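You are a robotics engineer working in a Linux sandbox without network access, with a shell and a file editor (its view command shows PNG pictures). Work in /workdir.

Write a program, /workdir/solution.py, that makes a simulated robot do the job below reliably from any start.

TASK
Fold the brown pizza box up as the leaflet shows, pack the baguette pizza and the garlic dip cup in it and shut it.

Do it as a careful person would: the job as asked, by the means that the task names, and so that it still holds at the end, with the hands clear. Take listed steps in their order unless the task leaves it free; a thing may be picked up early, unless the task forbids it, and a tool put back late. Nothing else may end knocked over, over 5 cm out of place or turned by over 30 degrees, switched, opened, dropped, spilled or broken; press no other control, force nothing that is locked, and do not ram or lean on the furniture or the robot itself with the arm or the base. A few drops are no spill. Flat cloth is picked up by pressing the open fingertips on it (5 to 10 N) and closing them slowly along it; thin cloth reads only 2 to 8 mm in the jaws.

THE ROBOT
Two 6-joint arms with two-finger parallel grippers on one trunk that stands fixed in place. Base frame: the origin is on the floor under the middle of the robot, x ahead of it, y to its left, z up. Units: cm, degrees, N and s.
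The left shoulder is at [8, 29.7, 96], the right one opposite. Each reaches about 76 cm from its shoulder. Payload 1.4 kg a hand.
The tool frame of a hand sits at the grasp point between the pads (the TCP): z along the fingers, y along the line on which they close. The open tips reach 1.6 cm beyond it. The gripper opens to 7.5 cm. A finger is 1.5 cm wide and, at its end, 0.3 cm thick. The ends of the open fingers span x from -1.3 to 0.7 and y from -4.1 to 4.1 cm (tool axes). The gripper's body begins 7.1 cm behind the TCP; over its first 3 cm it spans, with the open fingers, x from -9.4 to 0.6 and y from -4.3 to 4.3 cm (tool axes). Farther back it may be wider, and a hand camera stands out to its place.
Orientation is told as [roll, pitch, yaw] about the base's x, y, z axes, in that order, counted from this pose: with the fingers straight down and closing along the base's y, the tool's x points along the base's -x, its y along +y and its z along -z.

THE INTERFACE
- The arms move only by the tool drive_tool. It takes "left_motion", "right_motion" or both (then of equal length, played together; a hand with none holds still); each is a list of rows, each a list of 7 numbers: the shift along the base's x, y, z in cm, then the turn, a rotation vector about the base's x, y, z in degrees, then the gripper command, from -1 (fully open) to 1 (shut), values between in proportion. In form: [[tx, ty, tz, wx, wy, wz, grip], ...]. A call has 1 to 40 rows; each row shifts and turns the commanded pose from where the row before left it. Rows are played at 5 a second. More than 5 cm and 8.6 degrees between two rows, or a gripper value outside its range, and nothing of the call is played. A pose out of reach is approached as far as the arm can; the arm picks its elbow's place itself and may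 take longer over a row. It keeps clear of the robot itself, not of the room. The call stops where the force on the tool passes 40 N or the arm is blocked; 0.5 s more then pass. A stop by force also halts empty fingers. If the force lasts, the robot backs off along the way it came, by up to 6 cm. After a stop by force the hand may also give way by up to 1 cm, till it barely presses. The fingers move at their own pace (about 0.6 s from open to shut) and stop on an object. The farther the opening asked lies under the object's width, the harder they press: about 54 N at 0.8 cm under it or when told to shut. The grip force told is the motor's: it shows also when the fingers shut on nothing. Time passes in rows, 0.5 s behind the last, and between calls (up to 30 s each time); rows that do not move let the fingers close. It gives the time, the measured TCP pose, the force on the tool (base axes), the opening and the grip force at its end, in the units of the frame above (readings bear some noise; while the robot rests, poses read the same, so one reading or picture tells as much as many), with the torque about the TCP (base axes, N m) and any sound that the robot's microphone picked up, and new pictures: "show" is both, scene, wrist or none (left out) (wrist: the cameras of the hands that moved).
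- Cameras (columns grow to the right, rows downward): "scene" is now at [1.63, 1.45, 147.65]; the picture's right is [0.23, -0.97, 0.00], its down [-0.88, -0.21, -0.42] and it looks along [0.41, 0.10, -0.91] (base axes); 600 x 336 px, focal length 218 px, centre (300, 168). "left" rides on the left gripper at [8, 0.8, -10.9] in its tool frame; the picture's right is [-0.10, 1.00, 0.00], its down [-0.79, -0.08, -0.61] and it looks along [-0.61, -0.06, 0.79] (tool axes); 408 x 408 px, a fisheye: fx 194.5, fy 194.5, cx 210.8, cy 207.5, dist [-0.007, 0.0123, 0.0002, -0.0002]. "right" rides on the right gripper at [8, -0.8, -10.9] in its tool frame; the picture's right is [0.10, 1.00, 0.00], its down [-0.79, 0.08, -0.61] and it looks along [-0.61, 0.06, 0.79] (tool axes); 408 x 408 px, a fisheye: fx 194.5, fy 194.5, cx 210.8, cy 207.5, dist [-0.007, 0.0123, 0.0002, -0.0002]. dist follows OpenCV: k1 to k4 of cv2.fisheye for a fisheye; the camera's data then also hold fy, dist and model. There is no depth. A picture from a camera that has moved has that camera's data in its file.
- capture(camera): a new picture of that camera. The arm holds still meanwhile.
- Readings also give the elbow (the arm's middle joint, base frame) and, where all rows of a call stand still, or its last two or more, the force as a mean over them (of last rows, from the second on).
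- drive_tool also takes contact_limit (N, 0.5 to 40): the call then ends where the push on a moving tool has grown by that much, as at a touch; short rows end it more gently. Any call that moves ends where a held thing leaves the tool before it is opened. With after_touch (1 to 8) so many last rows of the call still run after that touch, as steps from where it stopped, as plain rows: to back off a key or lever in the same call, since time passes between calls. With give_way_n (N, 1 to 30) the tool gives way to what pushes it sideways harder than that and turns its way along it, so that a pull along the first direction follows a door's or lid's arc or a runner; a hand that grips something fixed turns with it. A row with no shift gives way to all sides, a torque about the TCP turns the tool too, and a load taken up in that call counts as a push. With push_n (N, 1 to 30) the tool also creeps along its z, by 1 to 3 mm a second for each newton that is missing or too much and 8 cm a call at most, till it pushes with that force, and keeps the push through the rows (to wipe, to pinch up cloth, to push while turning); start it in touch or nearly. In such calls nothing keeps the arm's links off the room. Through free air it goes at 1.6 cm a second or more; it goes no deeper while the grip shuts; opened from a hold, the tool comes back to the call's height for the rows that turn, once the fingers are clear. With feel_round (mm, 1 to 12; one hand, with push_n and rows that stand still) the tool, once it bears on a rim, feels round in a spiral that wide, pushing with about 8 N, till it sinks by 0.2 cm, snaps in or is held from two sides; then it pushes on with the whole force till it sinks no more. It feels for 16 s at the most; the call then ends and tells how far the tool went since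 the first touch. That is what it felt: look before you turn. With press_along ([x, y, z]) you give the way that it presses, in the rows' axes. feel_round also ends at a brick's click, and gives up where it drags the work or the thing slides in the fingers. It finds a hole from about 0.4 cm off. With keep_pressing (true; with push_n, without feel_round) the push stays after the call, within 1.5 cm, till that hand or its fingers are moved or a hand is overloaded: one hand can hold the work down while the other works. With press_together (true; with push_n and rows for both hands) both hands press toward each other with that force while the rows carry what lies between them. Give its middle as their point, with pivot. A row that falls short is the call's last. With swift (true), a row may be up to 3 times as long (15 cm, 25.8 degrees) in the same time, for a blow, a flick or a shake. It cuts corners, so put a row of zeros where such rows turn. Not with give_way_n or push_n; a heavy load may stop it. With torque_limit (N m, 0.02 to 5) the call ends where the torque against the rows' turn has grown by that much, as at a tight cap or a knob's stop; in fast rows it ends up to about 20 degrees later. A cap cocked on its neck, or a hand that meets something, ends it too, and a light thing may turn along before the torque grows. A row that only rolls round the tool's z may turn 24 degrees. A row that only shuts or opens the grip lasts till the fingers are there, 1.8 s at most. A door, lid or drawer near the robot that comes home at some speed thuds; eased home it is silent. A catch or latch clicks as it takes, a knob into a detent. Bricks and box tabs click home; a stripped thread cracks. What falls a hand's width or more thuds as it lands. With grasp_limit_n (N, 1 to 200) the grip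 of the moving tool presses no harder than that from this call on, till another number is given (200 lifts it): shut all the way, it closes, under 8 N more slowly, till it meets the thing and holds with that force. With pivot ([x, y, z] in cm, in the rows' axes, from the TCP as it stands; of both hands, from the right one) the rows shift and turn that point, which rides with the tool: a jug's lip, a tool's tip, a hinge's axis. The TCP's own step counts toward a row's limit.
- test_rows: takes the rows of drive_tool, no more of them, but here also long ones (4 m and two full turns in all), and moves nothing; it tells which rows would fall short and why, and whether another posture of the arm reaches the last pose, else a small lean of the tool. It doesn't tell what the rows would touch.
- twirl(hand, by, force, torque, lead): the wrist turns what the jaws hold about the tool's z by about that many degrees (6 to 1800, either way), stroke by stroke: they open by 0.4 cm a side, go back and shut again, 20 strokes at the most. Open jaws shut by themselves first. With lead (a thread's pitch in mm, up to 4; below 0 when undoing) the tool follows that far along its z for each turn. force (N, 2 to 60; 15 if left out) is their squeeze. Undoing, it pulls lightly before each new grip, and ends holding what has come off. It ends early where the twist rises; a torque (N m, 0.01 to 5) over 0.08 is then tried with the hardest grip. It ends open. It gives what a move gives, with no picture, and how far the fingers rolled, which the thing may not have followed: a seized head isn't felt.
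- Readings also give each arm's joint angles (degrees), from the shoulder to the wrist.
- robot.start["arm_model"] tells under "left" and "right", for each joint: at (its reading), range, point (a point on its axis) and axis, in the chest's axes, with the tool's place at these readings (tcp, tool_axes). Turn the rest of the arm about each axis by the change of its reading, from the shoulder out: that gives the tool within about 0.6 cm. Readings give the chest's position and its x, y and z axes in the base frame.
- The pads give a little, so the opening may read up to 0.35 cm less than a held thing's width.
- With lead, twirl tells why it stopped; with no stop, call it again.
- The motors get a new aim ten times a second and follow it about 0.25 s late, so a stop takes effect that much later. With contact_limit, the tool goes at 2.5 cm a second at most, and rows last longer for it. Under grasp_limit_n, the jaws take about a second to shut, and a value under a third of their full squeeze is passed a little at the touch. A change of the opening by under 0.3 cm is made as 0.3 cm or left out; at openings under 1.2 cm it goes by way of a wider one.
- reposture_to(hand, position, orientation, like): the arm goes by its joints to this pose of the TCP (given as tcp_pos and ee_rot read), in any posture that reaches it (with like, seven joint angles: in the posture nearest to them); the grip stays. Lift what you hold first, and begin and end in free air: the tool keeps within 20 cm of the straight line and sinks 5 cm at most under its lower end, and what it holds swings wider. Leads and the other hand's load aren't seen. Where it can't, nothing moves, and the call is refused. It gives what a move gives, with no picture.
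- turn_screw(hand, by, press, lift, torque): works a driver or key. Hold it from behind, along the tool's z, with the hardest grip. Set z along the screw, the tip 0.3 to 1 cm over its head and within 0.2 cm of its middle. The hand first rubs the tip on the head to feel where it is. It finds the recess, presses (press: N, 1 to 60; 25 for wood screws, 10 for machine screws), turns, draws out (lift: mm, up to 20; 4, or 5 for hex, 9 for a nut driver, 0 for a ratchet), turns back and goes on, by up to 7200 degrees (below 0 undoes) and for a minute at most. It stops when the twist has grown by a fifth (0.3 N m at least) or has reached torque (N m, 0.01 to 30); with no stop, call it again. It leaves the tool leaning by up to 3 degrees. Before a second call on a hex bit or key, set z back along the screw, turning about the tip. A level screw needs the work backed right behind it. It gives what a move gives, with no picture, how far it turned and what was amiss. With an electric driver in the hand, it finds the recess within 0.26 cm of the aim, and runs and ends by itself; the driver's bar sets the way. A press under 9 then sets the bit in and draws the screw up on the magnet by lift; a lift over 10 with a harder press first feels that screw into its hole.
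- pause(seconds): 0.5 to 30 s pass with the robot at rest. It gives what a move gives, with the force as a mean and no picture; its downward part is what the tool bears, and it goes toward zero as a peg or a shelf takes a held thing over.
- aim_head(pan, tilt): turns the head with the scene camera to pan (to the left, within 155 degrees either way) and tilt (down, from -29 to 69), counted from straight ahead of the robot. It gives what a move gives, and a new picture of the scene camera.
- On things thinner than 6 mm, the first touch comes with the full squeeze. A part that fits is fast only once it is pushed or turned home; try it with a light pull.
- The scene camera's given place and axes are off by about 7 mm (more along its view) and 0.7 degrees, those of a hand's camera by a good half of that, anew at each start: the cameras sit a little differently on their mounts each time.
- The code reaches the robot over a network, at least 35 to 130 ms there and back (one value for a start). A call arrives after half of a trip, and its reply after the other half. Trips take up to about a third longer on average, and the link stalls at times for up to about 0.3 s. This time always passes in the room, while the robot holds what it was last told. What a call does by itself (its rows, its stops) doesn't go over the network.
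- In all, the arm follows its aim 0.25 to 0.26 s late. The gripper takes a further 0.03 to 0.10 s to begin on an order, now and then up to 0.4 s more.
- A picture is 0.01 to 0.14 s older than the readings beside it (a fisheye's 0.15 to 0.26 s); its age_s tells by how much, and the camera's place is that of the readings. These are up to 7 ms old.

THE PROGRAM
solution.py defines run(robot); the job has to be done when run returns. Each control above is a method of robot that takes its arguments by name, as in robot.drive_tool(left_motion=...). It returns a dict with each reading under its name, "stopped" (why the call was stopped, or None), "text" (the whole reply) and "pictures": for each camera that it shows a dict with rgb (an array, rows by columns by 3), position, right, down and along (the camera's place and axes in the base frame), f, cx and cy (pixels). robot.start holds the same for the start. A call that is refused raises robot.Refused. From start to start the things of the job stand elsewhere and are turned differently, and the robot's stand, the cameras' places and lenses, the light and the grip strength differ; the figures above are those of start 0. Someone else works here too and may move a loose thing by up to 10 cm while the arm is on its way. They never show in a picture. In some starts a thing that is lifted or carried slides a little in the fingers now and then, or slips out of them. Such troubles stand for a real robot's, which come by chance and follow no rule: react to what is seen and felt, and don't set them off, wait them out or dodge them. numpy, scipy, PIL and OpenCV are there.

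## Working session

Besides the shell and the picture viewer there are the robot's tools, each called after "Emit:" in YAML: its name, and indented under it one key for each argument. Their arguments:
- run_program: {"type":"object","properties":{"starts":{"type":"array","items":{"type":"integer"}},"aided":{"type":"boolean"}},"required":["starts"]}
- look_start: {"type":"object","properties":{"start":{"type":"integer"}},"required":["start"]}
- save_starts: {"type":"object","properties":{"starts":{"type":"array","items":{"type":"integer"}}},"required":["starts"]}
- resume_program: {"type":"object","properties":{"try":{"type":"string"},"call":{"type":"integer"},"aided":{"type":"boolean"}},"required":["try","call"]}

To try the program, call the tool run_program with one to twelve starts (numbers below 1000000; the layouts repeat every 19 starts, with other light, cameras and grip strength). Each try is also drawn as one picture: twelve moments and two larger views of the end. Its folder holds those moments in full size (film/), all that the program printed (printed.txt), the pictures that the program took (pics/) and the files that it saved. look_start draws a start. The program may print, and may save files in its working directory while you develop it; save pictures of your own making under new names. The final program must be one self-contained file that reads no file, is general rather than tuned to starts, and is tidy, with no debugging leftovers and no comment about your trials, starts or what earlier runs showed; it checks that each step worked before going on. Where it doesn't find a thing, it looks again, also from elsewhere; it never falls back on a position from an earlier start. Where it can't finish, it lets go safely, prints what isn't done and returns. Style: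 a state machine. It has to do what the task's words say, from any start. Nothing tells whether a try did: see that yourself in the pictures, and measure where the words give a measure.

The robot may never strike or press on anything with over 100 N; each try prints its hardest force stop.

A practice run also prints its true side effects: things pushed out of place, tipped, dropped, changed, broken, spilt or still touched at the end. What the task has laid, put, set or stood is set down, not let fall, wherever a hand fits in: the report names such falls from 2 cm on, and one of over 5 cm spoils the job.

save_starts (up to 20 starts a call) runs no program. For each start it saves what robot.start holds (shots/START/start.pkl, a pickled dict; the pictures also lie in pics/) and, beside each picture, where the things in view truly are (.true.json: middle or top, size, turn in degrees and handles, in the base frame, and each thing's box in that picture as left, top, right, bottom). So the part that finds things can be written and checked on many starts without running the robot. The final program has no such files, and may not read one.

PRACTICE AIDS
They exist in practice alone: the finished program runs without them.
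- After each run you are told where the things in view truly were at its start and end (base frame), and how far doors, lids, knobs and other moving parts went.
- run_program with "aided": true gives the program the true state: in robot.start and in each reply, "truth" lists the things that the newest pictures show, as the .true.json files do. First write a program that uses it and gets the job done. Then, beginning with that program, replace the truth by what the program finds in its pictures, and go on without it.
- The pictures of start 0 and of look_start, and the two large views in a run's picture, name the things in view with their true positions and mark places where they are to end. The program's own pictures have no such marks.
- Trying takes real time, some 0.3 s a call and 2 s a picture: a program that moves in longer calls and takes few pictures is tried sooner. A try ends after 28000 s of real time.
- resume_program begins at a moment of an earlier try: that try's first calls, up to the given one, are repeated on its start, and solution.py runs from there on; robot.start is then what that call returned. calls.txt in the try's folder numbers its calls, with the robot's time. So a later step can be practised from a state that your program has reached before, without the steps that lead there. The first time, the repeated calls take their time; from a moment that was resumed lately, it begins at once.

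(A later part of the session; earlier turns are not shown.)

```bash
cd /workdir && cat src/a_head.py src/b_arm.py
```

```text
"""Folds the pizza box, packs the baguette and the dip cup, and shuts the lid.

Lengths are in cm, angles in degrees, forces in N. A pose is a 4x4 matrix.
The box's frame: u across the box, v from the front wall to the lid, z up from the table.
"""
from collections import namedtuple

import cv2
import numpy as np
from scipy.ndimage import map_coordinates
from scipy.optimize import least_squares
from scipy.spatial.distance import cdist
from scipy.spatial.transform import Rotation

HANDS = ('left', 'right')
X, Y, Z = np.eye(3)


def turn(axis, degrees):
    axis = np.asarray(axis, float)
    x, y, z = axis / np.linalg.norm(axis)
    K = np.array([[0, -z, y], [z, 0, -x], [-y, x, 0]])
    return np.eye(3) + sin(degrees) * K + (1 - cos(degrees)) * K @ K


def sin(degrees):
    return np.sin(np.radians(degrees))


def cos(degrees):
    return np.cos(np.radians(degrees))


def atan(y, x):
    return np.degrees(np.arctan2(y, x))


def unit(v):
    return v / (np.linalg.norm(v, axis=-1, keepdims=True) + 1e-12)


def cross(a, b):
    return np.array([a[1] * b[2] - a[2] * b[1], a[2] * b[0] - a[0] * b[2], a[0] * b[1] - a[1] * b[0]])


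def frame(R, p):
    T = np.eye(4)
    T[:3, :3], T[:3, 3] = R, p
    return T


def inverse(T):
    return frame(T[:3, :3].T, -T[:3, :3].T @ T[:3, 3])


def place(T, points):
    return np.asarray(points, float) @ T[:3, :3].T + T[:3, 3]


def nudge(x):
    """The small move of a rotation vector x[:3] and a shift x[3:]."""
    return frame(Rotation.from_rotvec(x[:3], degrees=True).as_matrix(), x[3:6])


def step_between(A, B):
    """Shift and rotation vector, in the outer axes, that lead from pose A to pose B."""
    return np.r_[B[:3, 3] - A[:3, 3], Rotation.from_matrix(B[:3, :3] @ A[:3, :3].T).as_rotvec(degrees=True)]


# ---------------------------------------------------------------- the arms

SHOULDER = {'left': np.array([6., 30., 96.]), 'right': np.array([6., -30., 96.])}
UPPER, FORE, FORE_BEND, WRIST, HAND_LEN, HAND_OFF = 26.4, 25.22, 13.76, 7.4, 16.62, 4.41
JOINT_STIFFNESS = np.radians([80., 80, 80, 10, 10, 10])  # N m per degree
TIP, OPEN = 1.6, 7.5
FINGERS_DOWN = np.diag([-1., 1, -1])
CAMERA_AT = np.array([8., 0, -10.9])
Links = namedtuple('Links', 'tool axes points')


def joints_of(hand, T):
    """The six joint angles for a tool pose; out of reach, the arm is stretched."""
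    R = T[:3, :3]
    W = T[:3, 3] - R @ [HAND_OFF, 0, HAND_LEN] - SHOULDER[hand]
    q1 = atan(W[1], W[0])
    out, side = np.array([cos(q1), sin(q1), 0]), np.array([-sin(q1), cos(q1), 0])
    across = R[:, 2] @ side
    d = unit(R[:, 2] - across * side)
    k = cross(d, side)
    J = W - WRIST * d - 2 * out
    span = np.hypot(J @ out, J[2])
    bend = np.degrees(np.arccos(np.clip((span ** 2 - UPPER ** 2 - FORE ** 2) / (2 * UPPER * FORE), -1, 1)))
    q2 = atan(J @ out, J[2]) - atan(FORE * sin(bend), UPPER + FORE * cos(bend))
    q3 = bend + FORE_BEND
    q4 = 180 - atan(d @ out, -d[2]) - q2 - q3
    q5 = np.degrees(np.arcsin(np.clip(across, -1, 1)))
    q6 = atan(R[:, 1] @ k, -R[:, 0] @ k)
    return np.array([q1, q2, q3, q4, q5, q6])


def leeway(q):
    """The least margin to a joint's limit or to the stretched elbow."""
    return min(q[2] - FORE_BEND - 8, 175 - q[2], 88 - abs(q[3]), 88 - abs(q[4]), 118 - abs(q[5]))


def links_of(hand, q):
    """The tool pose and the joints' axes at these joint angles."""
    out, side = np.array([cos(q[0]), sin(q[0]), 0]), np.array([-sin(q[0]), cos(q[0]), 0])
    fore, pitch = q[1] + q[2] - FORE_BEND, 180 - q[1] - q[2] - q[3]
    S = SHOULDER[hand] + 2 * out
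    E = S + UPPER * (sin(q[1]) * out + cos(q[1]) * Z)
    J = E + FORE * (sin(fore) * out + cos(fore) * Z)
    d = sin(pitch) * out - cos(pitch) * Z
    W, k = J + WRIST * d, cross(d, side)
    z = cos(q[4]) * d + sin(q[4]) * side
    x = -cos(q[5]) * k + sin(q[5]) * cross(k, z)
    tool = frame(np.array([x, cross(z, x), z]).T, W + HAND_OFF * x + HAND_LEN * z)
    return Links(tool, np.array([Z, side, side, side, k, z]), np.array([SHOULDER[hand], S, E, J, W, W]))


def torques(links, force, at):
    return (np.cross(at - links.points, force) * links.axes).sum(1) / 100


def weight_torques(links):
    _, S, E, J, W, _ = links.points
    total = np.zeros(6)
    for weight, at, carried_by in ((10, place(links.tool, [-3.5, 0, -12]), 6), (4, W, 4),
                                   (10, (E + 2 * J) / 3, 3), (15, (S + 2 * E) / 3, 2)):
        total[:carried_by] += torques(links, -weight * Z, at)[:carried_by]
    return total


class Arm:
    """Relates where the tool is read to where it truly is.

    The errors are six joint offsets, the mount's tilt (2) and shift (3), the give of the elbow and of the
    wrist under load, the turn (3) and shift (3) of the camera, and six offsets that hold only near one posture.
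    """
    USUAL = np.r_[np.zeros(11), .2, .45, np.zeros(12)]
    SPREAD = np.r_[1, 1.5, 1.5, 3, 2, 2, 1, 1, 1, .7, .5, .15, .25, .35, .35, .35, .25, .25, .45, .15, .15, .2, .4, .4, .4]
    CAMERA, PASSING = slice(13, 19), slice(19, 25)

    def __init__(self, hand):
        self.hand = hand
        self.errors = self.USUAL.copy()

    def _mount(self, errors):
        S = SHOULDER[self.hand]
        return frame(np.eye(3), S) @ nudge(np.r_[errors[6:8], 0, errors[8:11]]) @ frame(np.eye(3), -S)

    @staticmethod
    def _give(errors):
        return np.array([0, 0, errors[11], errors[12], errors[12], errors[12]])

    def true_pose(self, read, load=0., errors=None):
        errors = self.errors if errors is None else errors
        q = joints_of(self.hand, read)
        links = links_of(self.hand, q)
        bent = links_of(self.hand, q + errors[:6] + errors[self.PASSING] + self._give(errors) * (weight_torques(links) + load)).tool
        return self._mount(errors) @ bent @ inverse(links.tool) @ read

    def command(self, T, force=None, at=None):
        """Joint angles to ask for so that the tool is truly at T and exerts `force` at the point `at`."""
        back = inverse(self._mount(self.errors))
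        q = joints_of(self.hand, back @ T)
        links, give = links_of(self.hand, q), self._give(self.errors)
        q = q - self.errors[:6] - self.errors[self.PASSING] - give * weight_torques(links)
        if force is not None:
            q = q + torques(links, force, place(back, at)) * (1 / JOINT_STIFFNESS + give)
        return q


def hand_balls(width):
    """Spheres (x, y, z, radius) in the tool's frame that cover the gripper and its camera."""
    balls = [(x, y, -7.8, 1.3) for x in (-8.2, -5.7, -3.1, -.5) for y in (-3.2, -1.1, 1.1, 3.2)]
    balls += [(-4.4, 0, z, 3.2) for z in (-10.5, -13, -15.5)]
    balls += [(x, 0, -12, .9) for x in (0, 1.5, 3, 4.5, 6)] + [(8.6, 0, -11.8, 2.2)]
    finger = ((-.7, 1.1, -5.8, 1.4), (-3, 1.1, -5.8, 1.4), (-5.3, 1.1, -5.8, 1.4), (-7.8, 1.1, -6.2, 1.5),
              (-.4, .8, -3.4, 1), (-2.2, .8, -3.4, 1), (-4, .7, -3.6, .9), (-.2, .5, -1.6, .7),
              (-1.4, .5, -1.6, .7), (-2.5, .5, -1.9, .6), (0, .3, -.2, .5), (-1.2, .3, -.2, .5))
    balls += [(x, s * (width / 2 + y), z, r) for s in (-1, 1) for x, y, z, r in finger]
    return np.array(balls)


def arm_balls(hand, q, width):
    """Spheres over the hand and wrist, and spheres over the upper arm and forearm."""
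    links = links_of(hand, q)
    _, S, E, J, W, _ = links.points
    side, k = links.axes[1], links.axes[4]
    balls = hand_balls(width)
    wrist = [[*(J + 1.5 * side), 4], [*(J - 1.5 * side), 4], [*(W + 3.5 * k), 3.8], [*(W + 8 * k), 4.2], [*W, 3.6]]
    knee = E + 6 * (sin(q[1] + q[2] - 90) * cross(side, Z) + cos(q[1] + q[2] - 90) * Z)
    t = np.linspace(0, 1, 6)[:, None]
    return (np.vstack([np.c_[place(links.tool, balls[:, :3]), balls[:, 3]], wrist]),
            np.vstack([np.c_[S + t * (E - S), 4.5 + 1.5 * t], np.c_[knee + t * (J - knee), 5.2 - 1.4 * t]]))


def trunk_gap(balls):
    """Clearance from the robot's own platform and mast."""
    platform = np.hypot(np.maximum(balls[:, 0] - 16.5, 0), np.maximum(balls[:, 2] - 89, 0))
    mast = np.hypot(balls[:, 0], balls[:, 1]) - 13
    return (np.minimum(platform, mast) - balls[:, 3]).min()


def gap(A, B):
    return (cdist(A[:, :3], B[:, :3]) - A[:, None, 3] - B[None, :, 3]).min(initial=99.)


Goal = namedtuple('Goal', 'pose width force at', defaults=[None] * 4)


class Body:
    """Drives the two arms to true poses and keeps the newest readings."""

    def __init__(self, robot):
        self.robot, self.reading = robot, robot.start
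        self.arms = {hand: Arm(hand) for hand in HANDS}
        self.aim = {hand: self.read_pose(hand) for hand in HANDS}
        self.opening = {hand: min(self.width(hand), OPEN) for hand in HANDS}
        self.clicks = 0

    def read_pose(self, hand):
        R = Rotation.from_euler('xyz', self.reading[hand + '_ee_rot'], degrees=True).as_matrix()
        return frame(R @ FINGERS_DOWN, self.reading[hand + '_tcp_pos'])

    def load(self, hand):
        return (joints_of(hand, self.read_pose(hand)) - joints_of(hand, self.aim[hand])) * JOINT_STIFFNESS

    def pose(self, hand):
        return self.arms[hand].true_pose(self.read_pose(hand), self.load(hand))

    def joints(self, hand):
        return joints_of(hand, self.pose(hand))

    def balls(self, hand):
        return np.vstack(arm_balls(hand, self.joints(hand), self.width(hand)))

    def width(self, hand):
        return self.reading[hand + '_gripper_width']

    def squeeze(self, hand):
        return self.reading[hand + '_grasp_force']

    def force(self, hand):
        return np.array(self.reading[hand + '_force'])

    def _row(self, hand, step):
        return [*map(float, step), float(np.clip(1 - 2 * self.opening[hand] / OPEN, -1, 1))]

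    def _rows(self, hand, goals, speed, spin):
        rows = []
        for goal in goals:
            target = self.aim[hand]
            if goal.pose is not None:
                target = links_of(hand, self.arms[hand].command(goal.pose, goal.force, goal.at)).tool
            step = step_between(self.aim[hand], target)
            n = int(max(np.linalg.norm(step[:3]) / speed, np.linalg.norm(step[3:]) / spin)) + 1
            self.aim[hand] = target
            if goal.width is not None:
                self.opening[hand] = goal.width
            rows += [self._row(hand, step / n)] * n
        return rows

    def play(self, rows, wait=0, **options):
        """Plays rows for one or both hands; tells whether all were played."""
        n = max(map(len, rows.values())) + wait
        rows = {hand: r + [self._row(hand, np.zeros(6))] * (n - len(r)) for hand, r in rows.items()}
        for first in range(0, n, 40):
            motions = {hand + '_motion': r[first:first + 40] for hand, r in rows.items()}
            self.reading = self.robot.drive_tool(**motions, **options)
            self.clicks += sum(line.count('click') for line in self.reading['text'].split('\n') if line.startswith('heard'))
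            short = [h for h in rows if self.reading['stopped'] or h + ' hand out of reach' in self.reading['text']]
            for hand in short:
                self.aim[hand] = self.read_pose(hand)
            if short:
                return False
        return True

    def strayed(self, hand):
        """In free air: tells whether the tool rests off its aim, and then counts on from where it is."""
        off = step_between(self.aim[hand], self.read_pose(hand))
        if np.linalg.norm(off[:3]) < .7 and np.linalg.norm(off[3:]) < 2.2:
            return False
        self.aim[hand] = self.read_pose(hand)
        return True

    def move(self, hand, *goals, speed=2., spin=7., **options):
        return self.play({hand: self._rows(hand, goals, speed, spin)}, **options)


    def aim_head(self, pan, tilt):
        self.reading = self.robot.aim_head(pan=pan, tilt=tilt)
```

```bash
cd /workdir && cat src/c_box.py src/d_sight.py
```

```text
# ---------------------------------------------------------------- the box and the bench

CARD = .3
NOTHING = np.zeros((0, 4))
Panel = namedtuple('Panel', 'parent crease axis outline')


def _mirrored(points):
    return [(-u, v) for u, v in points[::-1]]


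def _whole(half):
    return half + _mirrored(half)


def _cut_pattern():
    """Each panel with its parent, a point on its crease, the axis of its fold and its outline in the flat blank."""
    panels = {
        'base': Panel(None, None, None, _whole([(9.05, -9.55), (9.05, 9.55)])),
        'front': Panel('base', (0, -9.55), (-1, 0), _whole([(9.05, -13.87), (9.05, -9.55)])),
        'top': Panel('front', (0, -13.87), (-1, 0), _whole([(8.7, -14.55), (8.7, -13.87)])),
        'inner': Panel('top', (0, -14.55), (-1, 0), _whole(
            [(3.3, -18.53), (3.6, -18.83), (6.4, -18.83), (6.7, -18.53), (8.4, -18.53), (8.7, -14.55)])),
        'back': Panel('base', (0, 9.55), (1, 0), _whole([(9.05, 9.55), (9.05, 13.87)])),
        'lid': Panel('back', (0, 13.87), (1, 0), _whole([(8.58, 13.87), (8.58, 32.)])),
        'flap': Panel('lid', (0, 32.), (1, 0), _whole([(7.95, 32.), (6.85, 35.35)]))}
    for s, tag in ((1, '+'), (-1, '-')):
        put = list if s > 0 else _mirrored
        panels['side' + tag] = Panel('base', (9.05 * s, 0), (0, -s), put(
            [(9.05, -9.22), (13.35, -9.22), (13.35, 9.22), (9.05, 9.22)]))
        panels['fear' + tag] = Panel('side' + tag, (0, -9.22), (-1, 0), put(
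            [(9.33, -14.67), (12.1, -14.67), (13.08, -12.7), (13.08, -9.22), (9.33, -9.22)]))
        panels['bear' + tag] = Panel('side' + tag, (0, 9.22), (1, 0), put(
            [(9.33, 9.22), (13.08, 9.22), (13.08, 12.2), (12.1, 14.09), (9.33, 14.09)]))
        panels['wing' + tag] = Panel('lid', (8.58 * s, 0), (0, -s), put(
            [(8.58, 14.4), (9.8, 15.05), (10.8, 16.2), (11.93, 18.25), (11.93, 29.85), (8.58, 31.2)]))
    return panels


PANELS = _cut_pattern()
HINGES = [name for name in PANELS if name != 'base']


def panel_frames(angles):
    """For each panel the move from the flat blank to its folded place, in the box's frame."""
    frames = {'base': np.eye(4)}
    for name in HINGES:
        panel = PANELS[name]
        R, at = turn([*panel.axis, 0], angles[name]), np.array([*panel.crease, CARD / 2])
        frames[name] = frames[panel.parent] @ frame(R, at - R @ at)
    return frames


def _along_rim(outline, pitch, margin):
    """Points along a panel's outline, each with the outward direction."""
    rim = np.array(outline, float)
    for a, b in zip(rim, np.roll(rim, -1, 0)):
        length, along = np.linalg.norm(b - a), unit(b - a)
        outward = np.array([along[1], -along[0]])
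        outward *= -1 if cv2.pointPolygonTest(np.float32(rim), tuple((a + b) / 2 + .05 * outward), False) > 0 else 1
        for t in np.arange(margin, length - margin, pitch):
            yield a + t * along, outward


def _scatter(outline, pitch=1.2):
    """Points over a panel's mid-plane and along its rim."""
    points = [point for point, _ in _along_rim(outline, pitch, 0)]
    (u0, v0), (u1, v1) = np.min(outline, 0), np.max(outline, 0)
    points += [(u, v) for u in np.arange(u0, u1, pitch) for v in np.arange(v0, v1, pitch)
               if cv2.pointPolygonTest(np.float32(outline), (u, v), True) > .4]
    return np.c_[points, np.full(len(points), CARD / 2)]


def _panel_map():
    """The flat blank drawn at 20 cells a cm; each cell holds its panel's number."""
    cells = np.full((1600, 1600), -1, np.int32)
    for k, panel in enumerate(PANELS.values()):
        cv2.fillPoly(cells, [np.int32(np.round(np.array(panel.outline) * 20 + 800))], k)
    return cells


SCATTER = {name: _scatter(panel.outline) for name, panel in PANELS.items()}
PANEL_MAP = _panel_map()


def panel_at(points):
    cells = np.clip(np.round(points[..., :2] * 20 + 800), 0, 1599).astype(int)
    return PANEL_MAP[cells[..., 1], cells[..., 0]]


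class Scene:
    """What is known of the bench and the things on it."""

    def __init__(self):
        self.table = 74.
        self.box = None
        self.angles = dict.fromkeys(HINGES, 0.)
        self.front_edge = self.right_edge = None
        self.clutter = NOTHING
        self.food = {}

    def opened(self):
        """How far the back wall and the lid are bent together; shut, it is 180."""
        return self.angles['back'] + self.angles['lid']

    def box_points(self, without=()):
        frames = panel_frames(self.angles)
        return np.vstack([place(frames[name], SCATTER[name]) for name in PANELS if name not in without])

    def box_balls(self, without=()):
        """Spheres over the parts of the box that stand off the table."""
        points = self.box_points(without)
        points = points[points[:, 2] > .7]
        return np.c_[place(self.box, points), np.full(len(points), CARD / 2)]

    def food_balls(self, without=()):
        return np.vstack([NOTHING] + [np.c_[place(pose, FOOD[name].balls[:, :3]), FOOD[name].balls[:, 3]]
                                      for name, pose in self.food.items() if name not in without])

    def obstacles(self, without=()):
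        return np.vstack([self.box_balls(without), self.food_balls(without), self.clutter])


Food = namedtuple('Food', 'length width height squeeze coloured balls')
FOOD = {'baguette': Food(15., 5.2, 2.6, 3.5, (.5, 2.3), np.array([(x, y, 1.3, 1.5) for x in np.linspace(-6, 6, 9) for y in (-1.2, 1.2)])),
        'cup': Food(5.4, 5.4, 2.9, 5., (2.8, 2.9), np.array([(1.4 * cos(a), 1.4 * sin(a), 1.8, 1.5) for a in range(0, 360, 60)]))}


# ---------------------------------------------------------------- pictures

def blur(image, sigma):
    return cv2.GaussianBlur(image, (0, 0), sigma)


def sample(image, pixels, outside=0.):
    return map_coordinates(image, [pixels[..., 1], pixels[..., 0]], order=1, cval=outside)


class View:
    """A picture with its lens, and the maps in which card and edges are looked for."""

    def __init__(self, camera, picture):
        self.camera, self.lens = camera, picture
        axes = np.array([picture['right'], picture['down'], picture['along']]).T
        self.given = frame(Rotation.from_matrix(axes).as_matrix(), picture['position'])
        colour = np.log(blur(np.float32(picture['rgb']), .6) + 6)
        rows, columns = np.indices(colour.shape[:2])
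        self.light = np.log(np.exp(colour).mean(-1))
        if camera == 'scene':
            grey, dark, self.inside = colour.reshape(-1, 3), np.median(self.light) - .6, rows >= 0
        else:
            grey = colour[335:395, 180:240].reshape(-1, 3)  # the gripper's housing
            dark, self.inside = np.median(grey.mean(1)) + .35, np.hypot(columns - 204, rows - 204) < 212
        self.tint = colour - colour[..., 1:2] - np.median(grey - grey[:, 1:2], 0)
        self.card = np.clip((self.tint[..., 0] - self.tint[..., 2] - .06) / .34, 0, 1)
        self.clear = np.float32(self.inside & ((self.light > dark) | (self.card > .7)))
        self.busy = np.sqrt(blur(sum(g ** 2 for g in np.gradient(self.light)), 1.2))

    def project(self, camera, points):
        lens, seen = self.lens, place(inverse(camera), points)
        if 'dist' in lens:
            off = np.hypot(seen[..., 0], seen[..., 1]) + 1e-9
            angle = np.arctan2(off, seen[..., 2])
            scale = angle * np.polyval([*lens['dist'][::-1], 1], np.minimum(angle, 1.6) ** 2) / off
        else:
            scale = 1 / np.maximum(seen[..., 2], 1e-3)
        return seen[..., :2] * scale[..., None] * [lens['f'], lens.get('fy', lens['f'])] + [lens['cx'], lens['cy']]

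    def fingertip(self, near):
        """The point of the dark finger that ends near this pixel, if it stands out."""
        corner = np.round(near).astype(int) - 18
        patch = cv2.resize(np.exp(self.light[corner[1]:corner[1] + 37, corner[0]:corner[0] + 37]), None, fx=4, fy=4)
        dark, bright = np.percentile(patch[-20:], 5), np.percentile(patch[:50], 20)
        if bright < 1.7 * dark:
            return None
        parts = cv2.connectedComponents(np.uint8(patch < (dark + bright) / 2))[1]
        rows, columns = np.nonzero(parts == np.bincount(parts[-20:][parts[-20:] > 0]).argmax())
        if rows.min() < 4:
            return None
        return corner + (np.array([columns[rows < rows.min() + 8].mean(), rows.min()]) + .5) / 4 - .5


def behind(balls, eye, points, margin):
    """Tells which of the points the spheres hide from the eye."""
    rays, centres = points - eye, balls[:, :3] - eye
    depth = unit(rays) @ centres.T
    off = np.sqrt(np.maximum((centres ** 2).sum(1) - depth ** 2, 0))
    return ((depth > 3) & (depth < np.linalg.norm(rays, axis=1)[:, None] + 1) & (off < balls[:, 3] + margin)).any(1)


class Edges:
    """The edges of the folded box that an eye can see: against the background (`outer`), or raised rims over card."""
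    _rim = [(k, *point, *outward) for k, panel in enumerate(PANELS.values())
            for point, outward in _along_rim(panel.outline, .5, .35)]
    PANEL = np.array(_rim)[:, 0].astype(int)
    POINT, OUTWARD = np.insert(np.array(_rim)[:, 1:3], 2, CARD / 2, 1), np.insert(np.array(_rim)[:, 3:], 2, 0, 1)
    CUT = panel_at(POINT + .15 * OUTWARD) < 0

    def __init__(self, frames, eye):
        """All in the box's frame; `frames` holds the panels' frames in their order."""
        axes = frames[self.PANEL, :3, :3]
        middle, outward, face = self.placed(frames, self.PANEL, self.POINT), np.einsum('nij,nj->ni', axes, self.OUTWARD), axes[:, :, 2]
        ray = unit(middle - eye)
        aside = unit(np.cross(np.cross(face, outward), ray))
        aside *= np.where((aside * outward).sum(1) < 0, -1, 1)[:, None]
        hits = self._hits(frames, eye, middle + .1 * aside)
        hits[self.PANEL, np.arange(len(middle))] = np.inf
        seen = (1 - hits.min(0)) * np.linalg.norm(middle - eye, axis=1) < .35
        covered = [np.isfinite(self._hits(frames, eye, middle + step * aside)).any(0) for step in (.4, 1.)]
        outer, facing = ~covered[0] & ~covered[1], (ray * outward).sum(1) < 0
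        keep = seen & (outer | covered[0] & self.CUT & (middle[:, 2] > .8) & (abs((ray * face).sum(1)) > .15))
        rise = np.sign((aside * face).sum(1)) * np.where(facing, np.where(outer, .08, 0), CARD / 2)
        self.panel, self.local, self.outer = self.PANEL[keep], (self.POINT + rise[:, None] * Z)[keep], outer[keep]
        self.along, self.aside = np.cross(face, outward)[keep], aside[keep]
        self.points = self.placed(frames, self.panel, self.local)

    @staticmethod
    def placed(frames, panel, local):
        return np.einsum('nij,nj->ni', frames[panel, :3, :3], local) + frames[panel, :3, 3]

    @staticmethod
    def _hits(frames, eye, targets):
        """For each panel and target, the share of the way at which the ray meets that panel."""
        start = np.einsum('kji,kj->ki', frames[:, :3, :3], eye - frames[:, :3, 3])[:, None]
        rays = (targets - eye) @ frames[:, :3, :3]
        hits = np.full(rays.shape[:2], np.inf)
        for level in (.03, CARD - .03):
            share = (level - start[..., 2]) / (rays[..., 2] + 1e-9)
            met = (panel_at(start + share[..., None] * rays) == np.arange(len(frames))[:, None]) & (share > 0)
            hits = np.where(met, np.minimum(hits, share), hits)
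        return hits


Shot = namedtuple('Shot', 'view read load width hiding')


class Sight:
    """A Kalman filter over the box's place, its folds and the errors of the arms and cameras, fed by pictures."""
    PLACE, FOLDS = slice(0, 4), slice(4, 18)
    OWN = {'left': slice(18, 43), 'right': slice(43, 68), 'scene': slice(68, 74)}
    FINGERTIP = np.array([.68, .19, TIP])  # as the camera sees it; y counts from the pad

    def __init__(self, body, scene):
        self.body, self.scene = body, scene
        self.state = np.r_[44, 12, scene.table, 0, np.zeros(14), Arm.USUAL, Arm.USUAL, np.zeros(6)]
        self.doubt = np.diag(np.r_[30, 30, 2, 40, np.full(14, .3), Arm.SPREAD, Arm.SPREAD, .5, .5, .5, .5, .5, .9] ** 2)
        self.mounts = {hand: inverse(body.read_pose(hand)) @ View(hand, body.reading['pictures'][hand]).given for hand in HANDS}
        self.postures = {hand: body.joints(hand) for hand in HANDS}
        self._publish()

    def _publish(self):
        self.scene.box, self.scene.table = self._box(self.state), self.state[2]
        self.scene.angles = dict(zip(HINGES, self.state[self.FOLDS]))
        for hand in HANDS:
            self.body.arms[hand].errors = self.state[self.OWN[hand]]

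    @staticmethod
    def _box(state):
        return frame(turn(Z, state[3]), state[:3])

    def _frames(self, state):
        return np.array([*panel_frames(dict(zip(HINGES, state[self.FOLDS]))).values()])

    def camera(self, shot, state=None):
        """Where the camera truly was."""
        name = shot.view.camera
        errors = (self.state if state is None else state)[self.OWN[name]]
        if name == 'scene':
            return shot.view.given @ nudge(errors)
        return self.body.arms[name].true_pose(shot.read, shot.load, errors) @ self.mounts[name] @ nudge(errors[Arm.CAMERA])

    def shoot(self, camera):
        body = self.body
        view = View(camera, body.robot.capture(camera=camera)['pictures'][camera])
        arms = np.vstack([body.balls(hand) + [0, 0, 0, .2 if hand == camera else 1] for hand in HANDS])
        if camera == 'scene':
            return Shot(view, None, None, None, arms)
        return Shot(view, view.given @ inverse(self.mounts[camera]), body.load(camera), body.width(camera), arms)

    # What the robot's own work changes

    def box_may_move(self, shift, spin, to=None):
        if to is not None:
            self.state[[0, 1, 3]] = *to[:2, 3], atan(to[1, 0], to[0, 0])
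        self.doubt[[0, 1, 3], [0, 1, 3]] += np.square([shift, shift, spin])
        self._publish()

    def expect(self, spread, **angles):
        """These folds should now stand at these angles, each give or take `spread`."""
        for name, angle in angles.items():
            k = self.FOLDS.start + HINGES.index(name)
            self.state[k], self.doubt[k], self.doubt[:, k] = angle, 0, 0
            self.doubt[k, k] = spread ** 2
        self._publish()

    def may_bend(self, spread, **shares):
        """These folds may have moved together, each by its share of `spread`."""
        way = np.zeros(len(self.state))
        way[self.FOLDS] = [shares.get(name, 0) for name in HINGES]
        self.doubt += spread ** 2 * np.outer(way, way)

    def spread(self, *names):
        """The doubt that is left about the sum of these folds."""
        picked = [self.FOLDS.start + HINGES.index(name) for name in names]
        return np.sqrt(self.doubt[np.ix_(picked, picked)].sum())

    def telling(self, eye, name):
        """How well an eye at this place can read a fold's angle."""
        way = np.r_[np.zeros(4), np.array(HINGES) == name, np.zeros(len(self.state) - 18)]
        eye, marks = place(inverse(self.scene.box), eye), []
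        for off in np.array([-1, 0, .7]) * min(self.spread(name), 15):
            frames = self._frames(self.state + off * way)
            edges = Edges(frames, eye)
            moves = Edges.placed(self._frames(self.state + (off + 1) * way), edges.panel, edges.local) - edges.points
            shifts = (moves * edges.aside).sum(1) / np.linalg.norm(edges.points - eye, axis=1)
            face_on = abs((unit(edges.points - eye) * frames[edges.panel, :3, 2]).sum(1))
            marks.append(np.linalg.norm(shifts * np.where(edges.outer, 1, .4) * np.minimum(face_on / .25, 1)))
        return min(marks)

    # Fitting the box to a picture

    def _edges(self, shot, state):
        """The edges in view, with their pixels and their outward normals in the picture."""
        view, box = shot.view, self._box(state)
        camera = inverse(box) @ self.camera(shot, state)
        edges = Edges(self._frames(state), camera[:3, 3])
        pixels = view.project(camera, edges.points)
        along = unit(view.project(camera, edges.points + .1 * edges.along) - pixels)
        normals = along[:, ::-1] * [1, -1]
        normals *= np.sign(((view.project(camera, edges.points + .1 * edges.aside) - pixels) * normals).sum(1))[:, None]
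        hiding = np.vstack([shot.hiding, self.scene.food_balls()])
        keep = (sample(np.float32(view.inside), pixels) > .9) & ~behind(hiding, place(box, camera[:3, 3]), place(box, edges.points), .15)
        return edges.panel[keep], edges.local[keep], edges.outer[keep], pixels[keep], normals[keep]

    @staticmethod
    def _profile(view, outer, pixels, normals, steps):
        """How much of an edge there is at these steps along each normal, from 0 to about 1."""
        def at(image, shift):
            return sample(image, pixels[:, None] + normals[:, None] * (steps + shift)[:, None])
        step = .6 * (at(view.card, -1) - at(view.card, 1)) + .5 * (at(view.card, -3) - at(view.card, 3))
        ridge = np.tanh((at(view.busy, 0) - (at(view.busy, -5) + at(view.busy, 5)) / 2) / .06)
        return np.where(outer[:, None], step, ridge), np.minimum(at(view.clear, -3.5), at(view.clear, 3.5)) > .9

    def _agreement(self, shot, state, panels):
        panel, _, outer, pixels, normals = self._edges(shot, state)
        picked = np.isin(panel, panels)
        strength, clear = self._profile(shot.view, outer[picked], pixels[picked], normals[picked], np.arange(-1.5, 1.6, .75))
        return ((strength.max(1, initial=0) - .35) * clear.all(1)).sum()

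    def _scan(self, shot, state, doubt):
        """Tries the doubtful folds through their whole range; gives the state and the panels that were not made out."""
        unseen = []
        spreads, ways = np.linalg.eigh(doubt[self.FOLDS, self.FOLDS])
        doubtful = [(np.sqrt(s), w) for s, w in zip(spreads[::-1], ways.T[::-1]) if s > 3.5 ** 2]
        for spread, way in doubtful * (1 + (len(doubtful) > 1)):
            way = np.r_[np.zeros(4), way, np.zeros(len(state) - 18)]
            panels = np.flatnonzero(abs(self._frames(state + way) - self._frames(state)).max((1, 2)) > .03)
            done = (state - self.state) @ way
            steps = np.arange(-3 * spread, 3 * spread, 1.5 if len(panels) > 3 else 2.5)
            trials = [(step, state + (step - done) * way) for step in steps]
            trials = [(step, trial) for step, trial in trials if trial[self.FOLDS][abs(way[self.FOLDS]) > .3].min() > -25]
            scores = [self._agreement(shot, trial, panels) - (step / spread) ** 2 for step, trial in trials]
            unseen = [k for k in unseen if k not in panels]
            if max(scores) > 2.5:
                state = trials[np.argmax(scores)][1]
            else:
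                unseen += list(panels)
        return state, unseen

    def _tips(self, shot):
        """The fingertips in the tool's frame and in the picture."""
        if shot.view.camera == 'scene' or shot.width < OPEN - .2:
            return np.zeros((0, 3)), np.zeros((0, 2))
        mount = self.mounts[shot.view.camera]
        tips = [(self.FINGERTIP + Y * shot.width / 2) * [1, s, 1] for s in (-1, 1)]
        found = [(tip, shot.view.fingertip(shot.view.project(mount, tip))) for tip in tips]
        found = [pair for pair in found if pair[1] is not None]
        return np.reshape([tip for tip, _ in found], (-1, 3)), np.reshape([pixel for _, pixel in found], (-1, 2))

    def _refine(self, shot, state, doubt, skipped, rounds, widest):
        """Pulls the state to the nearest edges; gives it with its doubt and the count and share of edges that fit."""
        view, own = shot.view, self.OWN[shot.view.camera]
        tips, tip_pixels = self._tips(shot)
        free = np.r_[0:18, own.start:own.stop]
        for k in range(rounds):
            if k % 3 == 0:
                found = self._edges(shot, state)
                panel, local, outer, _, normals = (a[~np.isin(found[0], skipped)] for a in found)

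                def predict(x):
                    pixels = view.project(inverse(self._box(x)) @ self.camera(shot, x), Edges.placed(self._frames(x), panel, local))
                    seen = view.project(self.mounts[view.camera] @ nudge(x[own][Arm.CAMERA]), tips) if len(tips) else tip_pixels
                    return pixels, np.r_[(pixels * normals).sum(1), seen.ravel()]
                base = predict(state)[1]
                slopes = np.zeros((len(base), len(state)))
                slopes[:, free] = np.transpose([predict(state + step)[1] - base for step in .02 * np.eye(len(state))[free]]) / .02
                vague = 3 * np.sqrt(((slopes @ doubt) * slopes).sum(1))[:len(panel)]
            pixels, now = predict(state)
            reach = np.maximum(np.minimum(vague, widest) * .6 ** k, 2.5)
            steps = np.arange(-reach.max(initial=3) - 1, reach.max(initial=3) + 1.1, .25)
            strength, clear = self._profile(view, outer, pixels, normals, steps)
            strength *= clear & (abs(steps) < reach[:, None] + 1)
            best = steps[np.argmax(strength * np.exp(-.3 * (steps / reach[:, None]) ** 2), 1)]
            peak = np.where(abs(steps - best[:, None]) < 2, strength, 0)
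            top = peak.max(1, initial=0)
            share = np.maximum(peak - .75 * top[:, None], 0)
            misses = np.r_[share @ steps / (share.sum(1) + 1e-9), tip_pixels.ravel() - now[len(panel):]]
            trust = np.r_[(top > .35) * np.where(outer, 1 / 1.5 ** 2, 1 / 3 ** 2), np.full(tips.size // 3 * 2, 2.)]
            scale = np.r_[np.maximum(reach / 3, .8), np.full(tips.size // 3 * 2, max(8 * .6 ** k, 1.))]
            move = np.zeros(len(state))
            for _ in range(4):
                weights = trust / (1 + ((misses - slopes @ move) / scale) ** 2)
                after = np.linalg.inv(np.linalg.inv(doubt) + slopes.T @ (weights[:, None] * slopes))
                move = after @ (slopes.T @ (weights * misses) + np.linalg.solve(doubt, self.state - state))
            state = state + move
        fits = ((top > .35) & (abs(misses - slopes @ move)[:len(panel)] < 1.3))[outer]
        return state, (after + after.T) / 2, fits.sum(), fits.sum() / max(clear[outer][:, len(steps) // 2].sum(), 1)

    def _search(self, shot, span, spin):
        """The state with the box where its shape best matches the card in the picture."""
        view, state, camera = shot.view, self.state.copy(), self.camera(shot)
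        edges = Edges(self._frames(state), place(inverse(self._box(state)), camera[:3, 3]))
        around = (edges.points + 1.6 * edges.aside)[edges.outer][::3]
        points = np.vstack([(edges.points - 1.2 * edges.aside)[edges.outer][::3], self.scene.box_points()[::9], around])
        signs = np.r_[np.ones(len(points) - len(around)), -1.5 * np.ones(len(around))]
        image = blur((view.card - .5) * view.clear, 1)
        for reach, turns, pitch in ((span, spin, 1.5), (1.5, 4, .5)):
            shifts = np.mgrid[-reach:reach + .1:pitch, -reach:reach + .1:pitch, 0:1].reshape(3, -1).T + state[:3]
            yaws = state[3] + np.arange(-turns, turns + .1, 2.6 * pitch)
            scores = np.array([sample(image, view.project(camera, shifts[:, None] + points @ turn(Z, yaw).T)) @ signs for yaw in yaws])
            best = np.unravel_index(scores.argmax(), scores.shape)
            state[:4] = *shifts[best[1]], yaws[best[0]]
        return state

    def _fit(self, shot, state, doubt, widest):
        vague = np.sqrt(np.diag(doubt)[self.FOLDS]) > 3.5
        if vague.any():
            moved = abs(self._frames(state + np.r_[np.zeros(4), vague, np.zeros(len(state) - 18)]) - self._frames(state))
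            state = self._refine(shot, state, doubt, np.flatnonzero(moved.max((1, 2)) > 1e-6), 3, widest)[0]
        state, unseen = self._scan(shot, state, doubt)
        return self._refine(shot, state, doubt, unseen, 6, 7 if vague.any() else widest)

    def _forget_posture(self, shot):
        hand = shot.view.camera
        posture = joints_of(hand, shot.read)
        kept = np.exp(-np.linalg.norm(posture - self.postures[hand]) / 50 - .05)
        picked = np.arange(len(self.state))[self.OWN[hand]][Arm.PASSING]
        self.postures[hand] = posture
        self.state[picked] *= kept
        self.doubt[picked] *= kept
        self.doubt[:, picked] *= kept
        self.doubt[picked, picked] += (1 - kept ** 2) * Arm.SPREAD[Arm.PASSING] ** 2

    def find(self, shot):
        """Looks for the box all over the bench."""
        self.box_may_move(10, 15, self._box(self._search(shot, 27, 40)))
        return self.observe(shot)

    def observe(self, shot, span=12., spin=24.):
        """Updates the estimate from a picture; tells whether the box was made out in it."""
        if shot.view.camera in HANDS:
            self._forget_posture(shot)
        self.doubt[self.FOLDS, self.FOLDS] += np.diag((abs(self.state[self.FOLDS]) > 5) * .5 ** 2)
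        state, doubt, count, share = self._fit(shot, self.state, self.doubt, 14)
        if share < .75 and span:
            loose = self.doubt.copy()
            loose[[0, 1, 3], [0, 1, 3]] += 16, 16, 50
            again = self._fit(shot, self._search(shot, span, spin), loose, 14)
            if again[3] > share + .1 and again[2] > count:
                state, doubt, count, share = again
        self.last = count, share
        if count < 20 or share < .55:
            return False
        self.state, self.doubt = state, doubt
        self._publish()
        return True
```

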